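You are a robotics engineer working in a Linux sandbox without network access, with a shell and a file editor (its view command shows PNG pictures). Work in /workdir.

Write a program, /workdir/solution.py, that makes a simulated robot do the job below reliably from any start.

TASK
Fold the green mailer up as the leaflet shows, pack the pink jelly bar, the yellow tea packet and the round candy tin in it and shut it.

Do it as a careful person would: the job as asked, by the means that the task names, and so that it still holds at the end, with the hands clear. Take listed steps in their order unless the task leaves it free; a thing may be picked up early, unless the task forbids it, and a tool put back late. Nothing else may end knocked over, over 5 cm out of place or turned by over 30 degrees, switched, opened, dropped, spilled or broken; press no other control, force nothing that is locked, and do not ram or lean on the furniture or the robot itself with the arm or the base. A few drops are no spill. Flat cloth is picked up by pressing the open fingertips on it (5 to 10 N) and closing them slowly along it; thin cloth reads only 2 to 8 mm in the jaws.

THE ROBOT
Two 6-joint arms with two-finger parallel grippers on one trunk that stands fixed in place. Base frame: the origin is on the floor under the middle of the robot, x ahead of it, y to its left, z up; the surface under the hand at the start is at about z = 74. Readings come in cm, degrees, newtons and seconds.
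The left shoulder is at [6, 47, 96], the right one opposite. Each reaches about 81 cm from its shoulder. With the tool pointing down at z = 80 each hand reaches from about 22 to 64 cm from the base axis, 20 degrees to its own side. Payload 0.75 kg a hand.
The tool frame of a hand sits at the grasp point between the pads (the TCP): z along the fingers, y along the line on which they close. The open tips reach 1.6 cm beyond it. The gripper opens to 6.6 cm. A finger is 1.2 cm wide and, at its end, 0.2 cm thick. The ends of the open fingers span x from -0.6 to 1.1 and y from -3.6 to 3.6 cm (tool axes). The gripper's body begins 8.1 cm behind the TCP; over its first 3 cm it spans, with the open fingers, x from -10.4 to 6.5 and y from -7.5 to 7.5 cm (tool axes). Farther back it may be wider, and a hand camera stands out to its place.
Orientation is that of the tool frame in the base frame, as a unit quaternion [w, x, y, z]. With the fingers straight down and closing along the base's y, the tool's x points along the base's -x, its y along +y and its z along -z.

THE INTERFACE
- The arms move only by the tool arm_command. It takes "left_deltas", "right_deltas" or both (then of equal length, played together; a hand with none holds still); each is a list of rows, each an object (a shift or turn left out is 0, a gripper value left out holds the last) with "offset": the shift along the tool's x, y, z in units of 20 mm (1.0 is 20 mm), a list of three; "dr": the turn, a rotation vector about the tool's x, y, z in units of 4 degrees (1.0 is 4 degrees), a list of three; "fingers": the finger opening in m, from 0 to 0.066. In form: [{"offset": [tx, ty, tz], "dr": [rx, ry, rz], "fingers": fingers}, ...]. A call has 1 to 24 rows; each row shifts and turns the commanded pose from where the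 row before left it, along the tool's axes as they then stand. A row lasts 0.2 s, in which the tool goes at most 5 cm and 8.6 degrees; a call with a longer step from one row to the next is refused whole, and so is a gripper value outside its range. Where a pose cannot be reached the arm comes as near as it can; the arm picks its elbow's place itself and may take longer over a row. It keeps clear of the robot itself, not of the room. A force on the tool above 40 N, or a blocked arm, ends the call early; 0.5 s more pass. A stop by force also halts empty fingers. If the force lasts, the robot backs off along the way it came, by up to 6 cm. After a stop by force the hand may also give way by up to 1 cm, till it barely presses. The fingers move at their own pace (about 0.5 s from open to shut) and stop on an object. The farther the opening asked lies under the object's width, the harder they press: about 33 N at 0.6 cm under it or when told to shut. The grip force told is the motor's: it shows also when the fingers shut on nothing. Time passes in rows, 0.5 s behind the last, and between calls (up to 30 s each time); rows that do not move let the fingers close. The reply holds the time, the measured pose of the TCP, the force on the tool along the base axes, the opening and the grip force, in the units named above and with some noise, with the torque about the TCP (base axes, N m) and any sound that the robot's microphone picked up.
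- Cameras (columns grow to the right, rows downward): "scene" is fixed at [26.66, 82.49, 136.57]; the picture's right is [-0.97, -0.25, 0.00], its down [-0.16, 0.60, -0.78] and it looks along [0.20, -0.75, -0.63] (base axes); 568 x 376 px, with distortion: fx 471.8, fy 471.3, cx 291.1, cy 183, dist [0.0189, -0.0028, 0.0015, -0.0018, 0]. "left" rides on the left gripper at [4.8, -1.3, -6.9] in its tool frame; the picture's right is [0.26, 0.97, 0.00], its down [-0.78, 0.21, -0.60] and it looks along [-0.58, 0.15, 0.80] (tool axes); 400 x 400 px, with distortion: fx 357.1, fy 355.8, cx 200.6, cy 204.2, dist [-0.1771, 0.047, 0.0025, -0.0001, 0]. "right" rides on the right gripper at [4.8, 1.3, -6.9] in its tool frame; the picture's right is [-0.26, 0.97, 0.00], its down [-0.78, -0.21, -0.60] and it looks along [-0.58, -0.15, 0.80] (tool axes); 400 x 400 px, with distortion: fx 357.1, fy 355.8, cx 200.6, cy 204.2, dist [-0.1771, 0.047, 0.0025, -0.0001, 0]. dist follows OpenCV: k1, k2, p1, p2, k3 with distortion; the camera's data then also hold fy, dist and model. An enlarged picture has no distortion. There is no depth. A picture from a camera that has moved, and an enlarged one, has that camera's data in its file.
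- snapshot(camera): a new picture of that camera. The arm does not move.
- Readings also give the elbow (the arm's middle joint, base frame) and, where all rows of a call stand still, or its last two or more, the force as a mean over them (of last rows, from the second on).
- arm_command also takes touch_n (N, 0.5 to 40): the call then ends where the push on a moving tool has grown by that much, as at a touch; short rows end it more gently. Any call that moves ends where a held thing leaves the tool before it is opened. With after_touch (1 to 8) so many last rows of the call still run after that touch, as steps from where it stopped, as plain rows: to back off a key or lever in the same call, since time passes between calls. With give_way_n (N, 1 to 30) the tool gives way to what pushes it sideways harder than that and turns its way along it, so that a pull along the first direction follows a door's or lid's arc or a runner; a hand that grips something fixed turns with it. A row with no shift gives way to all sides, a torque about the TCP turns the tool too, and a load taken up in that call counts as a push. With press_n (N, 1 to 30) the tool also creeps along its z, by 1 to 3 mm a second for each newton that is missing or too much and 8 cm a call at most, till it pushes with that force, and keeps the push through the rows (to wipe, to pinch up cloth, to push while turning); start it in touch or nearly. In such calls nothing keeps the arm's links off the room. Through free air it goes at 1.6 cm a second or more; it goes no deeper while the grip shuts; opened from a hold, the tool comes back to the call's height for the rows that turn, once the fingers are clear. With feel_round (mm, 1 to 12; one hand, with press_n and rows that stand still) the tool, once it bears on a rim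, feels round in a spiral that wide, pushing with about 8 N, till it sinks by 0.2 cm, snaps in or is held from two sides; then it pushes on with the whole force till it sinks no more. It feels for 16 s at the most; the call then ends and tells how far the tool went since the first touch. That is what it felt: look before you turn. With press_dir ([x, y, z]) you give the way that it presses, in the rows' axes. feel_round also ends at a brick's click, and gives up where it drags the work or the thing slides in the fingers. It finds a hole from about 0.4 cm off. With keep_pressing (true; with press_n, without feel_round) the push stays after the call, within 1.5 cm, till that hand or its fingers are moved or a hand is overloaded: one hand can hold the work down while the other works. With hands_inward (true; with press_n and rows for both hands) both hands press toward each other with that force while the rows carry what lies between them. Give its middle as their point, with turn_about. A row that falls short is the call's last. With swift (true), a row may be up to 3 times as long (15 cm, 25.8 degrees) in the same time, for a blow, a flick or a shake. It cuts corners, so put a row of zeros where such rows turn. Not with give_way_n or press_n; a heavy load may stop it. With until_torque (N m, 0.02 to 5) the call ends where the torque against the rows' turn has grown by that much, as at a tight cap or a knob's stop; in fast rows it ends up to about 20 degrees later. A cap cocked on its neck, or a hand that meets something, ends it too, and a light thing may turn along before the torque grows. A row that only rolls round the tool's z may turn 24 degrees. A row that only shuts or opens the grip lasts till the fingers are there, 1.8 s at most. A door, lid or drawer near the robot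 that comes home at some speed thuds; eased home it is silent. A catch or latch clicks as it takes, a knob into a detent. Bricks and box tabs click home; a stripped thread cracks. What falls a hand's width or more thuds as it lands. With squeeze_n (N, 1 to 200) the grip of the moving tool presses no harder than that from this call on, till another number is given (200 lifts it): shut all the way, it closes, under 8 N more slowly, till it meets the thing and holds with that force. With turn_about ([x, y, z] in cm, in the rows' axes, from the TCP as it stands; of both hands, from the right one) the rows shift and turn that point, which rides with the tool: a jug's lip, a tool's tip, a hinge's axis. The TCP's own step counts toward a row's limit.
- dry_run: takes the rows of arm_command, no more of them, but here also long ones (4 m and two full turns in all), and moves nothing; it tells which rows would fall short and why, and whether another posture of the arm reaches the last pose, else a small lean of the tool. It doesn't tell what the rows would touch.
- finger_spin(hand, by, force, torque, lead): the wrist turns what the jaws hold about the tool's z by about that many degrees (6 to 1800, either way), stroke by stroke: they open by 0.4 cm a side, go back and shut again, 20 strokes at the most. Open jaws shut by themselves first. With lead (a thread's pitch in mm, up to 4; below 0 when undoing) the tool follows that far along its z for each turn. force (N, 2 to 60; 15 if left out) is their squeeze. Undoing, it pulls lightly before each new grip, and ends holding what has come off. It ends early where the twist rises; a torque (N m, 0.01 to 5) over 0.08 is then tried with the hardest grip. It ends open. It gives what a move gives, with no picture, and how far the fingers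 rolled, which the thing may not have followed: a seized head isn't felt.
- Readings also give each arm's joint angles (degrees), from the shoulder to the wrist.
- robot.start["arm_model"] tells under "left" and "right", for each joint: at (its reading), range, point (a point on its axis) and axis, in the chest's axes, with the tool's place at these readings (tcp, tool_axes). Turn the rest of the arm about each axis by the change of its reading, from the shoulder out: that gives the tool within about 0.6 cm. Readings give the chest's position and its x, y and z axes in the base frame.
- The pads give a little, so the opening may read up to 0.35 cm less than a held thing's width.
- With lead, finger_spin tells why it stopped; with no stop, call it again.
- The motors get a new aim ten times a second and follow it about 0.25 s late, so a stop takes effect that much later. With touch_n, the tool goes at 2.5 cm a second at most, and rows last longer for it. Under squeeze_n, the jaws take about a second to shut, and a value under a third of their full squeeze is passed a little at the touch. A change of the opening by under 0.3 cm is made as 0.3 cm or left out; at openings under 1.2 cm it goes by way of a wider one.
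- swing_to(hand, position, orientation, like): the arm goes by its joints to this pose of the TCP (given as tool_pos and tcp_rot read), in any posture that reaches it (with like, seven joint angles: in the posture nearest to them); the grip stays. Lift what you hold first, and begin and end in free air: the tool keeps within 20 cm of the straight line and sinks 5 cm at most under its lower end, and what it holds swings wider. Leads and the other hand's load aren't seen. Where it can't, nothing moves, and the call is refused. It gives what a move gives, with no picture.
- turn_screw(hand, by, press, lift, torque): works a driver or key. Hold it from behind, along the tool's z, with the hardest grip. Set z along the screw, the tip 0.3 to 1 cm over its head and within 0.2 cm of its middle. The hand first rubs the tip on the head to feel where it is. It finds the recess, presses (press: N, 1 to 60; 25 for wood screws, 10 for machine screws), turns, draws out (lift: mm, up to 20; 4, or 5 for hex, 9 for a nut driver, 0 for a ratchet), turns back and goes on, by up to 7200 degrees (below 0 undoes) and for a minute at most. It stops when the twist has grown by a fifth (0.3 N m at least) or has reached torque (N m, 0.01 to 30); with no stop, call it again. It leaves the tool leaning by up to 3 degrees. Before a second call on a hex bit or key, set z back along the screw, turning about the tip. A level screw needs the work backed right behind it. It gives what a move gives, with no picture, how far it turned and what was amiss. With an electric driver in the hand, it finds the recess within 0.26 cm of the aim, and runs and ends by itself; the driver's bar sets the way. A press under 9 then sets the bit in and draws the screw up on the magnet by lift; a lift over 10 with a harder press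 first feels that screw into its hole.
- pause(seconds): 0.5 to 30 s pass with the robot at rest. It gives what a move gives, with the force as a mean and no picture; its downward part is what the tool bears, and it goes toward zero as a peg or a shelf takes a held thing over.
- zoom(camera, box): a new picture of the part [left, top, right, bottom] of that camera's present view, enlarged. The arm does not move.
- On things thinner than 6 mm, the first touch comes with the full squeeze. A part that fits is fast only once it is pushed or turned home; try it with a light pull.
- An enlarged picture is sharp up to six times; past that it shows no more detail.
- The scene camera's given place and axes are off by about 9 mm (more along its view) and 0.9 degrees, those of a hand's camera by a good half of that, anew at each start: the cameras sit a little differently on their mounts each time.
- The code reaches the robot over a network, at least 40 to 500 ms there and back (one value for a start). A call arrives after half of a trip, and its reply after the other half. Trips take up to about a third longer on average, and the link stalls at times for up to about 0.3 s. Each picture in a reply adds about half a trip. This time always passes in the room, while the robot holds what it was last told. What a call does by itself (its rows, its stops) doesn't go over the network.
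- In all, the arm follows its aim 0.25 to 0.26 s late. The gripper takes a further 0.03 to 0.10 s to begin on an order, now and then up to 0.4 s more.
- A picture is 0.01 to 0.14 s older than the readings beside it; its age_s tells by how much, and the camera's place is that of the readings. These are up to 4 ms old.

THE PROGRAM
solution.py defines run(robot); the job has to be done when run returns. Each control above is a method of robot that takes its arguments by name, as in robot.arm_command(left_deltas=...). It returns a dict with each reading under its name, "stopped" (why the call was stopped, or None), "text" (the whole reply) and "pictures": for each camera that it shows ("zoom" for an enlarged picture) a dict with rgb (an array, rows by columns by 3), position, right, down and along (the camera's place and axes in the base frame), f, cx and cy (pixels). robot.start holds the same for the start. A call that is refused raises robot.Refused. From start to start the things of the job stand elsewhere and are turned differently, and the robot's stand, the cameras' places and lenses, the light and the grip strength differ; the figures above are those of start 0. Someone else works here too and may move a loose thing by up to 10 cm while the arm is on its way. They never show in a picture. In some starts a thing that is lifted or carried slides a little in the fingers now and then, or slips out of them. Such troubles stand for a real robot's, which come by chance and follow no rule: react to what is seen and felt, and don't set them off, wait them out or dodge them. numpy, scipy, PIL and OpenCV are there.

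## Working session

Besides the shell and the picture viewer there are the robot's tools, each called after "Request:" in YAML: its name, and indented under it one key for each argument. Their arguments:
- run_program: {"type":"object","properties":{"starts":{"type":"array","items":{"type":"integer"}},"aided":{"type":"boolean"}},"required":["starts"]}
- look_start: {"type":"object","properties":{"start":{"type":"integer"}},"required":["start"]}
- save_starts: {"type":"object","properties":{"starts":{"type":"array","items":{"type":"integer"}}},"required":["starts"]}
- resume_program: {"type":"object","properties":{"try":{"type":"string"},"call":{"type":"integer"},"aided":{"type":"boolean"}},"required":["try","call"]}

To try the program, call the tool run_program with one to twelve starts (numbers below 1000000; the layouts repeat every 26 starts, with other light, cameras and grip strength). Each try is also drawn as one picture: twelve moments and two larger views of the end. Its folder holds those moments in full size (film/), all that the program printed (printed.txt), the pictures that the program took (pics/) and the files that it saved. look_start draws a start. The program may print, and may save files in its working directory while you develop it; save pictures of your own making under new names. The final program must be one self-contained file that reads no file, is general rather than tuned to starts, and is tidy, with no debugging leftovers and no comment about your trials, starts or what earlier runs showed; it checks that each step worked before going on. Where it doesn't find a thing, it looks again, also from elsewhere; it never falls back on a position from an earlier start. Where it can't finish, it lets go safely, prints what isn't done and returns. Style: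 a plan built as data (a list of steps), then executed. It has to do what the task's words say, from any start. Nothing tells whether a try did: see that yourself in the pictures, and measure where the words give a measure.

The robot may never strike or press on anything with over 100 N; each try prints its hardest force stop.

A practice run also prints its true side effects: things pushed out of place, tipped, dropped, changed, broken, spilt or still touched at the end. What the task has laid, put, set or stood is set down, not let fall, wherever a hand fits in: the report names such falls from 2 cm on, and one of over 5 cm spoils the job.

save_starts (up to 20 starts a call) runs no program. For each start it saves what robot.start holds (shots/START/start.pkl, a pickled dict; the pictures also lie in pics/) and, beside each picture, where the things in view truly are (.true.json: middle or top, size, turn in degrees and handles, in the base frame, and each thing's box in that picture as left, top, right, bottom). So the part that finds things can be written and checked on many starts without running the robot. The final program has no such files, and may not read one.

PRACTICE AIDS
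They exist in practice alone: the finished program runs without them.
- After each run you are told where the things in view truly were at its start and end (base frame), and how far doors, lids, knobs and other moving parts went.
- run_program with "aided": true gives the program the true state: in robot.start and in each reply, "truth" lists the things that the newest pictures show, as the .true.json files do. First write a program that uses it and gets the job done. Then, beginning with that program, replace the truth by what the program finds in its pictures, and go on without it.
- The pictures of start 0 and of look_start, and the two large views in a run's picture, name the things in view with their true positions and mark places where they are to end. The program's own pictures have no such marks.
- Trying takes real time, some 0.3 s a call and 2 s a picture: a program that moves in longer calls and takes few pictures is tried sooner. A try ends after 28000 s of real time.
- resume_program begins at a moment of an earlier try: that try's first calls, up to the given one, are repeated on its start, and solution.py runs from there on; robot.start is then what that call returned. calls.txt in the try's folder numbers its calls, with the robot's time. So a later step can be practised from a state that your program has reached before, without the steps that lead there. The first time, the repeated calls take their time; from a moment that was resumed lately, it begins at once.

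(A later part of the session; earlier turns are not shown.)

```bash
cd /workdir; ls; wc -l src/*.py
```

```text
c.sh
cal.pkl
devlib.py
f.sh
g.sh
l.sh
lat.py
lg.sh
loc.py
localsim.py
mk.sh
mont.py
old
pics
rect.py
rep.py
runs
shots
solution.py
src
start0
t_all.py
t_b.py
t_c3.py
t_c4.py
t_c5.py
t_c6.py
t_c7.py
t_c8.py
t_cal.py
t_cal2.py
t_f1.py
t_f2.py
t_i1.py
t_i2.py
t_i3.py
t_l1.py
t_l2.py
t_l3.py
t_l4.py
t_lay.py
t_ph.py
t_r3.py
t_r4.py
t_room.py
t_room2.py
t_s1.py
t_s2.py
t_slot.py
t_top.py
tx.sh
v
   128 src/arm.py
   323 src/cell.py
   244 src/dev.py
   108 src/look.py
   156 src/model.py
   186 src/motion.py
   303 src/ops.py
   392 src/task.py
   334 src/vision.py
  2174 total
```

```bash
cd /workdir; cat src/task.py
```

```text
class Packer(Lookout):
    """The steps of the job. Each begins from the mailer as last seen, so it can be tried again."""

    def __init__(self, robot):
        super().__init__(robot)
        self.attempt = 0
        self.by_side = False
        self.front_rest = 0
        self.items = {}
        self.packed = []

    def press(self, hand, k, force):
        self.play(press_on(hand, k, force))
        self.staying.add(hand)

    def lift(self, hand):
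        self.play(lift_off(hand, self.keys[hand]))
        self.staying.discard(hand)

    def grip_key(self, hand, by_side=False):
        y = 1.5 if self.folds[hand + " front ear"] > 30 else 4.5
        return side_grip(hand) if by_side else front_grip(hand, y, self.folds["front"])

    def take(self, hand, by_side=False):
        self.play(pinch(hand, self.grip_key(hand, by_side)))
        self.holder, self.by_side, self.front_rest = hand, by_side, self.folds["front"]
        self.staying.add(hand)
        self.check_grip()
        self.look()
        self.regrip(hand)

    def check_grip(self):
        arm, (thin, thick) = self.arms[self.holder], (0.55, 1.25) if self.by_side else (0.1, 0.5)
        if not thin < arm.width < thick or arm.grip < 15:
            raise Trouble(f"the {self.holder} hand has no grip on the mailer")

    def release(self):
        if self.holder:
            self.play(let_go(self.holder, self.keys[self.holder]))
            self.staying.discard(self.holder)
            self.holder = None

    def grip(self, hand, by_side=False):
        """Have this hand hold the mailer by its front wall, or by the side wall on its side."""
        if (self.holder, self.by_side) != (hand, by_side):
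            self.make_room(pinch(hand, self.grip_key(hand, by_side)), 0.4)
            self.take(hand, by_side)
        self.check_grip()

    def set_front(self, angle):
        """Lean the gripped front wall to this angle."""
        k = self.keys[self.holder]
        x, _, z = key_pose(k)[:3, 1]
        self.follow(self.holder, [about_front(k, angle - np.degrees(np.arctan2(x, z)) % 180)], turn=3, rest=True)
        self.folds["front"] = angle

    def kept(self, hands):
        return [to(hand, self.keys[hand]) for hand in hands]

    def bring(self, moves, followed=False):
        """With the hand that grips it, bring the mailer to where these moves have room; says whether it moved."""
        place, _ = self.spot(self.kept(HANDS if followed else [self.holder]) + moves)
        if np.all(place == self.place()):
            return False
        self.drag(place, followed)
        return True

    def work(self, moves):
        """Bring the mailer to where these moves have room, and make them."""
        if self.bring(moves):
            self.look()
        self.play(moves)

    def make_room(self, moves, enough=1.0):
        """Leave the mailer standing free where these moves have room."""
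        if not self.holder and self.room(moves) < min(enough, self.spot(moves)[1] - 0.5):
            self.take(max(HANDS, key=lambda hand: self.room(pinch(hand, self.grip_key(hand)))))
        if self.holder:
            self.bring(let_go(self.holder, self.keys[self.holder]) + moves)
            self.release()
            self.look("front")

    def explore(self):
        for hand in HANDS:
            self.arms.settle(hand)
        views = [View(self.robot.snapshot(camera=name)["pictures"][name]) for name in ("scene", *HANDS)]
        place, seen = find_blank(views, (38, 5), 28, range(-180, 180, 4))
        self.box = standing(place)
        self.leaflet_x = max(59, self.card_points()[:, 0].max())
        views = self.calibrate()
        self.table_x, self.leaflet_x, self.board = survey(views, self.box)
        self.things["board"] = apply(self.board, slab(BOARD))

    def start_front(self):
        push, down = ((6, 3), (8, 3), (5, 1.5), (7, 5))[self.attempt % 4]
        moves = press_on("left", HOLD_FLAT, 17) + flick_front(push, down) + press_on("left", HOLD_FRONT, 15) + crease_front()
        for _ in range(4):
            place, room = self.spot(moves, range(0, 21, 5))
            if np.all(place == self.place()):
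                break
            self.slide(place)
            self.look()
        self.press("left", HOLD_FLAT, 17)
        self.look()
        self.play(flick_front(push, down))
        self.lift("left")

    def crease_front(self):
        self.press("left", HOLD_FRONT, 15)
        self.look()
        self.play(crease_front())
        self.lift("left")

    def raise_back(self):
        self.grip("right")
        self.set_front(self.folds["front"] + 8)
        if self.bring(under_lid(self.keys["right"]) + press_on("right", HOLD_BACK, 15) + raise_back()):
            self.look()
        self.play(under_lid(self.keys["right"]))
        self.release()
        self.press("right", HOLD_BACK, 15)
        self.play(raise_back())
        self.lift("right")

    def crease_back(self):
        rest, hold = self.folds["back"], press_on("right", HOLD_STRIP, 16)
        self.make_room(hold + lay_back(rest) + [to("right", back_key(angle)) for angle in (125, 160)] + ease_back())
        self.press("right", HOLD_STRIP, 16)
        self.play(lay_back(rest))
        self.staying.add("left")
        self.lift("right")
        self.folds["back"] = 138
        self.look("back")
        start = self.folds["back"]
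        self.play([to("right", back_key(start - 25)), along("right", [back_key(start)], step=1.0)])
        for stage in range(1, 12):
            self.follow("right", [back_key(start + 3 * stage, min(4 + 1.5 * stage, 20))] * 2, step=1.0)
            tip = apply(inverse(self.box) @ self.arms["right"].true, cuboid((-0.35, 0.85), (-0.2, 0.2), TIP[2:]))
            if np.degrees(np.arctan2(tip[:, 2] - CARD, tip[:, 0] - 5.15)).max() > 156 + 2 * self.attempt:
                break
        self.follow("right", [back_key(start), back_key(start - 25)], step=1.0)
        self.press("right", HOLD_STRIP, 16)
        self.play(ease_back())
        self.staying.discard("left")
        self.lift("right")

    def fold_ears(self, hand):
        self.grip(other(hand))
        self.set_front(87)
        moves = []
        for end, wall in ((1, "back"), (-1, "front")):
            if self.folds[f"{hand} {wall} ear"] < 84:
                moves += fold_ear(hand, end, self.folds[wall], self.folds[f"{hand} {wall} ear"])
        self.work(moves)

    def start_side(self, side):
        """Roll the mailer onto this side's strip, which starts the outer wall's fold."""
        hand, top = other(side), 62 + 4 * self.attempt
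        self.grip(hand)
        self.set_front(self.front_rest + 4 * (self.folds[hand + " inner"] < 60))
        self.bring(rock(hand, self.keys[hand], side_of(side), top))
        self.make_way(hand, [], self.card_points()[::9] + 14 * UP)
        self.play(rock(hand, self.keys[hand], side_of(side), top))

    def roll_side(self, hand):
        self.grip(other(hand))
        self.regrip(self.holder)
        self.set_front(88.5)
        rest = roll_strip(hand) + close_strip(hand) + seat_tab(hand) + leave_strip(hand)
        whole = self.spot(self.kept([self.holder]) + raise_strip(hand) + rest)[1] > 0.4
        if self.bring(raise_strip(hand) + rest * int(whole)):
            self.look()
        self.play(raise_strip(hand))
        if not whole:
            self.bring(rest, followed=True)
        self.arms.text = ""
        self.play(roll_strip(hand))
        for opening in (0.8, 0.7, 0.85, 0.8):
            self.play(close_strip(hand))
            if self.arms[hand].width < 1.2:
                self.play(seat_tab(hand, opening))
            if "click" in self.arms.text:
                break
            self.play(lower_strip(hand, self.arms[hand].width + 0.3))
        self.play(leave_strip(hand))

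    def open_lid(self):
        self.grip("left")
        self.work(open_lid("right", self.folds["lid"]))

    def fold_flap(self):
        self.grip("left", by_side=True)
        self.work(fold_flap("right", self.folds["lid"]))

    def bend_wing(self, hand):
        self.grip(other(hand), by_side=True)
        bend = bend_wing(hand, self.folds["lid"], self.folds[hand + " wing"])
        if self.bring(bend + fold_wing(hand, self.folds["lid"])):
            self.look()
        self.play(bend)

    def fold_wing(self, hand):
        self.grip(other(hand), by_side=True)
        self.work(fold_wing(hand, self.folds["lid"], self.folds[hand + " wing"]))

    def shut_lid(self):
        self.grip("right", by_side=True)
        tip, rest = tip_lid("left", self.folds["lid"], self.folds["flap"]), shut_lid("left") + press_lid("left")
        if self.bring(let_go("right", self.keys["right"]) + tip + rest):
            self.look()
        self.play(tip)
        self.release()
        self.folds.update(lid=25, flap=124)
        self.park("right")
        self.play(rest)

    def level_at(self, point):
        """The height of what a thing at this point would stand on."""
        if np.all(np.abs(apply(inverse(self.board), point)[:2]) < np.array(BOARD[:2]) / 2):
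            return TABLE_Z + BOARD[2]
        return TABLE_Z + CARD * np.all(np.abs(apply(inverse(self.box), point)[:2]) < (5.15, 7.6))

    def note(self, view, name, near, span):
        """Look for an item in a view and keep its pose; says whether it is there."""
        pose = find_item(view, name, near, span, self.level_at(near))
        if pose is not None and pose[2, 3] != self.level_at(pose[:3, 3]):
            pose = find_item(view, name, pose[:3, 3], 4, self.level_at(pose[:3, 3]))
        if pose is not None:
            self.items[name] = pose
            self.things[name] = apply(pose, slab(ITEMS[name]))
        return pose is not None

    def find(self, name):
        """Look from above: over the board, round it, and on the way to the mailer."""
        board, box = self.board[:3, 3], self.box[:3, 3]
        for target in (board, (board + box) / 2, box, board + (-10, 0, 0), board + (10, 0, 0), board + (0, -12, 0)):
            with suppress(Trouble):
                self.turn_to("right", target, FROM_ABOVE)
                view = self.shot("right")
                for neighbour in set(ITEMS) - set(self.packed) - {name}:
                    self.note(view, neighbour, target, 20)
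                if self.note(view, name, target, 20):
                    return
        raise Trouble(f"the {name} is not found")

    def grasp(self, name):
        """The hand's pose for the best of the ways to take an item."""
        arm, size = self.arms["right"], ITEMS[name]
        cloud = np.vstack([self.card_points(), *(points for thing, points in self.things.items() if thing not in (name, "board"))])
        options = []
        for turn, tilt in product(range(0, 360, 20 if name == "candy tin" else 180), (0, -10, 10, -18, 18)):
            hold = frame(rx(np.radians(tilt)), (0, 0, 0.4 + abs(tilt) / 20)) @ key_pose(item_key(0, 0, -0.4, 0))
            pose = self.items[name] @ frame(rz(np.radians(turn))) @ hold
            if all(arm.allows(arm.kin.solve(frame(p=up * UP) @ pose), OPEN) for up in (0, 8)):
                twist = abs(np.degrees(arm.kin.solve(pose)[5]))
                clear = min(self.clearance("right", pose, min(size[1] + 2.2, OPEN), cloud), 0.8)
                options.append((clear - abs(tilt) / 20 - twist / 400, pose))
        if not options:
            raise Trouble(f"the {name} is out of reach")
        return max(options, key=lambda option: option[0])[1]

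    def pick(self, name):
        """Come down on an item, looking at it on the way, and lift it."""
        arm, size = self.arms["right"], ITEMS[name]
        self.idle.discard("right")
        for _ in range(4):
            before = self.items[name]
            self.reach("right", frame(p=5 * UP) @ self.grasp(name), OPEN)
            if not self.note(self.shot("right"), name, before[:3, 3], 5):
                self.find(name)
            elif gap(before, self.items[name])[0] < 1.2:
                break
        pose = self.grasp(name)
        opening = min(size[1] + 2.2, OPEN)
        self.arms.play({"right": line(arm.true, frame(p=2.5 * UP) @ pose, 1.5) + line(frame(p=2.5 * UP) @ pose, pose, 1.0)},
                       {"right": opening})
        self.arms.play({"right": [pose] * 2}, {"right": 0}, rest=False, squeeze_n=4.5)
        for _ in range(3):
            if arm.width > size[1] + 0.1:
                self.arms.take(self.robot.pause(seconds=1))
        self.things.pop(name)
        self.arms.play({"right": line(pose, frame(p=2.5 * UP) @ pose, 1.3)}, rest=False)

    def check_held(self, name):
        if not -0.7 < self.arms["right"].width - ITEMS[name][1] < 0.5:
            raise Trouble(f"the {name} is not in the hand")

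    def pack(self, name, y, level):
        size = ITEMS[name]
        self.make_room(put_in(size, y, level) + pinch("left", side_grip("left")))
        self.find(name)
        self.pick(name)
        self.check_held(name)
        body = apply(inverse(key_pose(item_key(0, 0, 0, 0))), block(size))
        self.load["right"] = hull_planes(body), body
        self.staying.add("right")
        self.look()
        for move in put_in(size, y, level):
            if self.arms["right"].opening == 0:
                self.check_held(name)
            self.play([move])
        self.load.clear()
        self.staying.discard("right")
        self.packed.append(name)

    def verify(self, goal):
        if goal:
            self.folds.update({name: expected for name, (expected, _, _) in goal.items()})
            self.look(*goal)
        for name, (_, low, high) in goal.items():
            if not low <= self.folds[name] <= high:
                raise Trouble(f"the {name} panel stands at {self.folds[name]:.0f} degrees")

    def back_off(self, hand):
        """Open the fingers a little and draw the hand away from whatever it touches."""
        arm = self.arms[hand]
        start, inward = arm.true, unit((arm.kin.shoulder - arm.true[:3, 3]) * [1, 1, 0])
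        for shift in (UP - 6 * start[:3, 2], 6 * UP, 5 * UP + 3 * inward, 5 * UP + (3, 0, 0)):
            with suppress(Trouble):
                self.arms.play({hand: [start] * 3 + line(start, frame(p=shift) @ start, 1.5)},
                               {hand: arm.width + 2}, squeeze_n=200)
                break
        self.idle.add(hand)

    def let_all_go(self):
        for hand in sorted(set(HANDS) - self.idle, key=lambda hand: hand in self.staying):
            self.back_off(hand)
        self.holder = None
        self.staying.clear()
        self.load.clear()


def locked(side):
    return {f"{side} outer": (90, 84, 96), f"{side} top": (82, 65, 105), f"{side} inner": (96, 75, 115)}


def ears(side):
    return {f"{side} {wall} ear": (88, 83, 110) for wall in ("front", "back")}


# Each step: what it does, its method and arguments, and the folds that must be seen after it (expected, least, most).
PLAN = [
    ("find the mailer and the board", Packer.explore, (), {}),
    ("start the front wall's fold", Packer.start_front, (), {"front": (23, 16, 110)}),
    ("fold the front wall up", Packer.crease_front, (), {"front": (77, 62, 100)}),
    ("start the back wall's fold", Packer.raise_back, (), {"back": (40, 28, 100)}),
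    ("fold the back wall up", Packer.crease_back, (), {"back": (86, 82, 95)}),
    ("fold the left ears in", Packer.fold_ears, ("left",), ears("left")),
    ("fold the right ears in", Packer.fold_ears, ("right",), ears("right")),
    ("start the right side wall's fold", Packer.start_side, ("right",), {"right outer": (25, 16, 100)}),
    ("roll the right side wall in and lock it", Packer.roll_side, ("right",), locked("right")),
    ("lean the lid back", Packer.open_lid, (), {"lid": (-14, -30, -6)}),
    ("start the left side wall's fold", Packer.start_side, ("left",), {"left outer": (25, 16, 100)}),
    ("roll the left side wall in and lock it", Packer.roll_side, ("left",), locked("left")),
    ("pack the jelly bar", Packer.pack, ("jelly bar", 2.8, CARD), {}),
    ("pack the tea packet", Packer.pack, ("tea packet", -2.3, CARD), {}),
    ("pack the candy tin", Packer.pack, ("candy tin", 0, 2.1), {}),
    ("fold the flap in", Packer.fold_flap, (), {"flap": (57, 40, 80)}),
    ("start the right wing's fold", Packer.bend_wing, ("right",), {"right wing": (43, 30, 110)}),
    ("fold the right wing in", Packer.fold_wing, ("right",), {"right wing": (92, 84, 115)}),
    ("start the left wing's fold", Packer.bend_wing, ("left",), {"left wing": (43, 30, 110)}),
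    ("fold the left wing in", Packer.fold_wing, ("left",), {"left wing": (92, 84, 115)}),
    ("shut the lid", Packer.shut_lid, (), {"lid": (90, 85, 100)}),
]


def carry_out(packer, step, arguments, goal):
    """Try a step a few times; gives what was amiss the last time, or None once it has worked."""
    for packer.attempt in range(4):
        try:
            if packer.attempt and packer.board is not None:
                packer.look(*goal)
            step(packer, *arguments)
            packer.verify(goal)
            return None
        except (Trouble, packer.robot.Refused) as trouble:
            amiss = trouble
            packer.let_all_go()
    return amiss


def run(robot):
    packer = Packer(robot)
    for number, (_, *step) in enumerate(PLAN):
        if amiss := carry_out(packer, *step):
            print(f"Stopped: {amiss}. Not done: " + "; ".join(words for words, *_ in PLAN[number:]) + ".")
            break
    for hand in HANDS:
        with suppress(Trouble):
            packer.park(hand)
```

```bash
cd /workdir; cat src/ops.py
```

```text
# A move is (hand, keys, options). With options None the hand travels through free air to its one key.
def cos(a):
    return np.cos(np.radians(a))


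def sin(a):
    return np.sin(np.radians(a))


def to(hand, k):
    return hand, [k], None


def along(hand, keys, **options):
    return hand, list(keys), options


def press_on(hand, k, force):
    """Set a fingertip on the flat card and hold it down."""
    k = set_on(k, CARD, force)
    return [to(hand, moved(k, 2 * UP)), along(hand, [moved(k), k], step=0.8, rest=True)]


def lift_off(hand, k):
    return [along(hand, [moved(k), moved(k, 2.2 * UP)], step=1.0)]


def on_wall(end, radius, angle, y, off=0.0):
    """A point by the front (end -1) or back (end 1) wall, off cm outside its plane."""
    return end * (5.15 + radius * cos(angle) + off * sin(angle)), y, CARD / 2 + radius * sin(angle) - off * cos(angle)


def flick_front(push, down):
    """Set a fingertip on the table before the front wall, push against its edge and take it up along its arc."""
    def at(angle, out=0.0, push=0, down=0):
        radial = np.array([-cos(angle), 0, sin(angle)])
        k = set_on(key((-5.15 + 0.3 * min(angle / 30, 1), -6.3, 0), 90, (-3, -28), OPEN, 1), 0)
        return moved(k, (5.9 + out) * radial, -radial * push - UP * down)

    return [to("right", moved(at(0, 0.8), 1.3 * UP)),
            along("right", [at(0, 0.8, 0, down), at(0, 0, 2, down), at(0, 0, push, down), at(0, 0, push, down)], step=0.5),
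            *[along("right", [at(a, 0, push) for a in arc]) for arc in (range(0, 16, 5), range(20, 36, 5), range(40, 66, 5))],
            along("right", [at(65, 1.2), at(40, 2)])]


def crease_front():
    def at(radius, angle, back=-6, opening=3.5):
        return key(on_wall(-1, radius, angle, -5), 90, (back, -36), opening, 1)

    return [to("right", at(7, 12, -3, OPEN)),
            along("right", [at(5.4, 14, -3, OPEN), at(4.6, 32, -8, OPEN), at(4.2, 55, -10, OPEN), at(4.2, 90, -8, 5)], step=1.2),
            along("right", [at(4.4, a) for a in (104, 119, 134, 149, 153)], step=1.2),
            along("right", [at(4.7, 130), at(5.2, 95), at(8, 80)], step=2)]


def about_front(k, angle):
    """The key turned inward about the front wall's crease."""
    return turned(k, (-5.15, 0, CARD / 2), (0, angle, 0))


def front_grip(hand, y, wall):
    return about_front(mirror(key((-5.15, y, 2.8), -90, (0, 35)), side_of(hand)), wall - 90)


def side_grip(hand):
    return mirror(key((-0.8, 8.0, 4.0), 180, (-38, 0)), side_of(hand))


def drawn_back(k, distance, opening):
    return moved(k, -distance * key_pose(k)[:3, 2], opening=opening)


def pinch(hand, k):
    return [to(hand, drawn_back(k, 5.5, 3.8)), along(hand, [moved(k, opening=3.8), moved(k, opening=2), k, k], rest=True)]


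def let_go(hand, k):
    return [along(hand, [k, moved(k, opening=3.4), drawn_back(k, 5.5, 3.4)])]


def lid_key(a, y=4.8, radius=11.8):
    return key(on_wall(1, radius, a, y), max(18 - a * 1.05, -92), (-15 + min(a, 60) * 0.25, 53 + min(a, 40) * 0.35), OPEN, 1)


def under_lid(grip):
    at = lid_key
    raised = turned(turned(grip, (25.9, 0, 0), (0, 9, 0)), (25.9, -6, 0), (4, 0, 0))
    return [to("left", moved(at(0, 14), 1.5 * UP)), along("right", [raised]),
            along("left", [at(1.5, 14), at(1.5, 9), at(2)]), along("right", [grip])]


def raise_back():
    at = lid_key
    return [along("left", [at(a) for a in (8, 18, 32, 48)], step=2), along("left", [at(a) for a in (63, 75, 85, 93)], step=2),
            along("left", [at(a, 4) for a in (75, 55, 40)] + [at(38, 15)], step=3)]


def lay_back(rest):
    def at(a, y=3.8):
        return lid_key(a, y, 12.8)

    return [to("left", at(rest - 14, 15)), along("left", [at(rest - 14), at(rest + 5)], step=2),
            along("left", [at(a) for a in np.linspace(rest + 5, 105, 5)[1:]] + [lid_key(120)], step=2),
            along("left", [lid_key(132), lid_key(141)], step=2)]


def back_key(angle, force=0):
    slant = (180 - angle) / 2
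    return key(on_wall(1, 4.8, angle, -4.5, 0.15), 0, (5, -32), push=(-force * sin(slant), 0, -force * cos(slant)))


def ease_back():
    return [along("left", [lid_key(a) for a in (125, 105, 88, 74)] + [lid_key(74, 15)], step=3)]


HOLD_FLAT = key((3, -4.5, 0), 0, (12, 32))
HOLD_FRONT = key((3.7, 3, 0), 0, (15, 32))
HOLD_BACK = key((-1, -2.5, 0), 180, (-12, -38))
HOLD_STRIP = key((0, -15.5, 0), 90, (0, -42), OPEN)


def fold_in(hand, place, start, spare):
    """Sweep a panel inward with one finger, and squeeze it against the panel that it hangs on till the fingers are
    spare cm apart. place(angle, depth, reach, opening) gives the key for a fingertip so far from their crease."""
    def at(angle, radius, behind=None):
        depth = radius * sin(angle) - 0.2 * cos(angle)
        return place(angle, depth, radius * cos(angle) + 0.6 * sin(angle), 0 if behind is None else depth + 0.15 + behind)

    shut = place(180, spare / 2 + 0.2, -2.8, spare)
    return [to(hand, at(start - 28, 5.4)),
            along(hand, [at(a, 3.4) for a in np.linspace(start - 24, 68, 5)], step=1.2),
            along(hand, [at(72, 3.3, 1.2), at(100, 3.2, 0.9), at(125, 3.1, 0.5)], step=1.2),
            along(hand, [at(150, 2.9, 0.1)] + [shut] * 4, step=1.2),
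            along(hand, [at(140, 3.0, 0.8), at(100, 3.3, 1.2), at(65, 5.3, 1.2)], step=2)]


def from_side(hand, end, hinge, heights, leans, pivot, tilt):
    """For fold_in on an upright crease of a panel that stands at the front (end -1) or back (end 1),
    tilted outward about a pivot this high."""
    def place(angle, depth, reach, opening):
        height, lean = (np.interp(angle, (70, 165), ends) for ends in (heights, leans))
        k = key((end * (5.15 - depth), hinge + reach, height), -90, (0, lean), opening, -end)
        return mirror(turned(k, (end * 5.15, 0, pivot), (0, end * tilt, 0)), side_of(hand))

    return place


def fold_ear(hand, end, wall, start=0):
    return fold_in(hand, from_side(hand, end, 8.0, (1.8, 2.8), (42, 57), CARD / 2, 90 - wall), start, 0.85)


def fold_wing(hand, lid, start=42):
    return fold_in(hand, from_side(hand, 1, 7.2, (10.6, 11.3), (62, 70), 5.95, -lid), start, 0)


def bend_wing(hand, lid, start=0, most=88):
    def at(angle, opening=0, away=0):
        k = drawn_back(key((5.15, 7.2 + 2.9, 5.95 + 5.9), -90, (0, 46)), away, opening)
        k = turned(turned(k, (5.15, 7.2, 0), (0, 0, angle)), (5.15, 0, 5.95), (0, -lid, 0))
        return mirror(k, side_of(hand))

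    back = 0.56 * most - 6
    return [to(hand, at(start, 5, 4.5)), along(hand, [at(start, 5), at(start, 2), at(start), at(start)], rest=True),
            along(hand, [at(a) for a in np.linspace(start, most, 8)[1:]]),
            along(hand, [at(a) for a in np.linspace(most, back, 4)[1:]] + [at(back, 3), at(back, 3, 4.5)], step=2)]


def rock(hand, grip, side, top=55):
    def at(angle):
        return turned(moved(grip, -0.2 * UP * (angle > 0)), (0, side * 8.33, 0), (-side * angle, 0, 0))

    return [along(hand, [at(a) for a in np.linspace(0, top, 7)[1:]], step=2),
            along(hand, [at(a) for a in np.linspace(top, 0, 5)[1:]], step=3),
            along(hand, [moved(grip, opening=1.6)] * 3 + [grip] * 3, rest=True)]


def strip_key(hand, y, z, lean, roll, opening=0, push=0):
    """The inner finger's tip by a side wall."""
    return mirror(key((-0.6, y, z), roll, (-4 - (roll + 174) / 15, lean), opening, 1, (0, 0, -push)), side_of(hand))


def astride(hand, y, z, outer_z, outer_y=8.45, push=0):
    lean = np.degrees(np.arctan2(z - outer_z, outer_y - y))
    return strip_key(hand, y, z, lean, -172 + 0.6 * lean, np.hypot(z - outer_z, outer_y - y), push)


def raise_strip(hand):
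    def at(angle, radius, lean):
        return strip_key(hand, 8.33 + radius * cos(angle), 0.15 + radius * sin(angle), lean, -174 + 1.8 * lean)

    return [to(hand, at(7, 14, 40)),
            along(hand, [at(8, 10.5, 40), at(25, 10, 42), at(45, 9.8, 40), at(65, 9.6, 35), at(85, 9.6, 28)], step=2)]


def roll_strip(hand):
    def at(angle, radius, lean, opening=0):
        return strip_key(hand, 8.0 + radius * cos(angle), 5.95 + radius * sin(angle), lean, -174 + 1.8 * lean, opening)

    return [along(hand, [at(110, 3.8, 24), at(135, 4.0, 15, 3), astride(hand, 4.2, 7.8, 7.0, 10.7),
                         astride(hand, 3.7, 6.4, 5.0, 9.9), astride(hand, 3.6, 5.8, 4.7, 8.6)], step=1.2),
            along(hand, [astride(hand, 3.7, 4.8, 4.1), astride(hand, 4.0, 3.6, 3.3), astride(hand, 4.5, 2.5, 2.5),
                         astride(hand, 5.2, 1.5, 1.7)], step=0.8)]


def close_strip(hand):
    return [along(hand, [astride(hand, 6.0, 1.7, 1.9), astride(hand, 6.8, 2.1, 2.2, 8.4), astride(hand, 7.5, 2.6, 2.6, 8.2),
                         astride(hand, 7.5, 2.8, 2.8, 8.2)], step=0.6)]


def seat_tab(hand, opening=0.8):
    def at(z, push):
        return astride(hand, 7.9 - opening / 2, z, z, 7.9 + opening / 2, push)

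    return [along(hand, [at(3.4, 0)] * 2), along(hand, [at(2.2, 8), at(1.4, 10)], step=0.4)]


def lower_strip(hand, width):
    return [along(hand, [astride(hand, 8.45 - width, 2.6, 2.6), astride(hand, 8.45 - width, 1.4, 1.6)])]


def leave_strip(hand):
    return [along(hand, [astride(hand, 6.4, 2.6, 2.6, 9.6), astride(hand, 6.4, 8, 8, 9.6)], step=2)]


def on_lid(angle, s, y, off=0.0):
    """A point s cm from the lid's crease and off cm outside its plane; the lid stands upright at angle 0."""
    return 5.15 - s * sin(angle) + off * cos(angle), y, 5.95 + s * cos(angle) + off * sin(angle)


def open_lid(hand, start=0, end=-50):
    def at(angle, off=-0.4):
        return mirror(key(on_lid(angle, 8, 4.5, off), -130, (-30 - 0.3 * angle, 42)), side_of(hand))

    return [to(hand, at(start, -2.5)), along(hand, [at(a) for a in np.linspace(start, end, 5)], step=2),
            along(hand, [at(end / 2), at(0, -1)], step=3)]


def on_flap(lid, flap, d, y, off=0.0):
    x, _, z = on_lid(lid, 9.85, y)
    return x - d * sin(lid + flap) + off * cos(lid + flap), y, z + d * cos(lid + flap) + off * sin(lid + flap)


def fold_flap(hand, lid, most=112):
    def at(angle, y=4.2, opening=0):
        k = key((5.15, y, 5.95 + 9.85 + 2.8), 90, (0, 82), opening)
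        k = turned(turned(k, (5.15, 0, 5.95 + 9.85), (0, -angle, 0)), (5.15, 0, 5.95), (0, -lid, 0))
        return mirror(k, side_of(hand))

    back = 0.56 * most - 6
    return [to(hand, at(0, 9.5, 5)), along(hand, [at(0, opening=5), at(0, opening=2), at(0), at(0)], rest=True),
            along(hand, [at(a) for a in np.linspace(0, most, 9)[1:]]),
            along(hand, [at(a) for a in np.linspace(most, back, 4)[1:]] + [at(back, opening=3), at(back, 9.5, 3)], step=2)]


def lid_grip(hand, lid, flap, d=3.2, s=6.6, off=0.15):
    """One fingertip on the flap, d cm from their crease, and the other on the lid."""
    front, back = np.array(on_flap(lid, flap, d, 0.5, off)), np.array(on_lid(lid, s, 0.5, off))
    x, _, z = back - front
    k = key(back, -90, (0, 20), np.hypot(x, z), 1)
    return mirror(turned(k, back, (0, -np.degrees(np.arctan2(z, x)), 0)), side_of(hand))


def tip_lid(hand, lid, flap, most=124):
    def at(*place):
        return lid_grip(hand, *place)

    return [to(hand, at(lid, flap, 3.0, 8.0, 1.3)),
            along(hand, [at(lid, flap, 3.2, 7.8), at(lid + 14, flap + 8, 3.2, 7.4), at(14, 85, 3.2, 6.8)], step=1.0),
            along(hand, [at(20, 105), at(24, most), at(25, most)], step=1.0)]


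def shut_lid(hand, most=124):
    def at(*place):
        return lid_grip(hand, *place)

    return [along(hand, [at(a, most) for a in (34, 42, 50)], step=1.0), along(hand, [at(58, most), at(66, most)], step=0.8)]


def press_lid(hand):
    def at(angle, s, pitch, opening, off=0.15, push=0):
        point = on_lid(angle, s, 0.5, off)
        return mirror(turned(key(point, -90, (0, 20), opening, 1, (0, 0, -push)), point, (0, -pitch, 0)), side_of(hand))

    return [along(hand, [at(69, 6.6, 24, 3.9), at(72, 6.8, 8, 5)], step=0.8),
            along(hand, [at(80, 7, -4, 5.5), at(90, 7, -8, 5.5, push=4), at(93, 7, -8, 5.5, push=8)], step=0.6),
            along(hand, [at(90, 7, -8, 5.5), at(90, 7, -8, 5.5, 4)], step=0.8)]


def item_key(x, y, z, opening):
    return key((x, y, z + 0.4), 180, (-22, 0), opening)


def put_in(size, y, level):
    """Lower a held thing into the mailer, slide it up to the back wall and let go."""
    def at(x, z, opening=0):
        return item_key(x, y, level + z, opening)

    x, wide = min(4.2 - size[0] / 2, 1.0), size[1] + 0.6
    last = x + (1.1 if size[0] > 7 else 0)
    return [to("right", at(x, 8.5 - level)), along("right", [at(x, 3), at(x, 0.6), at(last, 0.4), at(last, -0.1)], step=1.2, rest=True),
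            along("right", [at(last, -0.1, wide)], grip=wide), along("right", [at(x, 8.5 - level, wide)], step=2.5, squeeze_n=200)]
```

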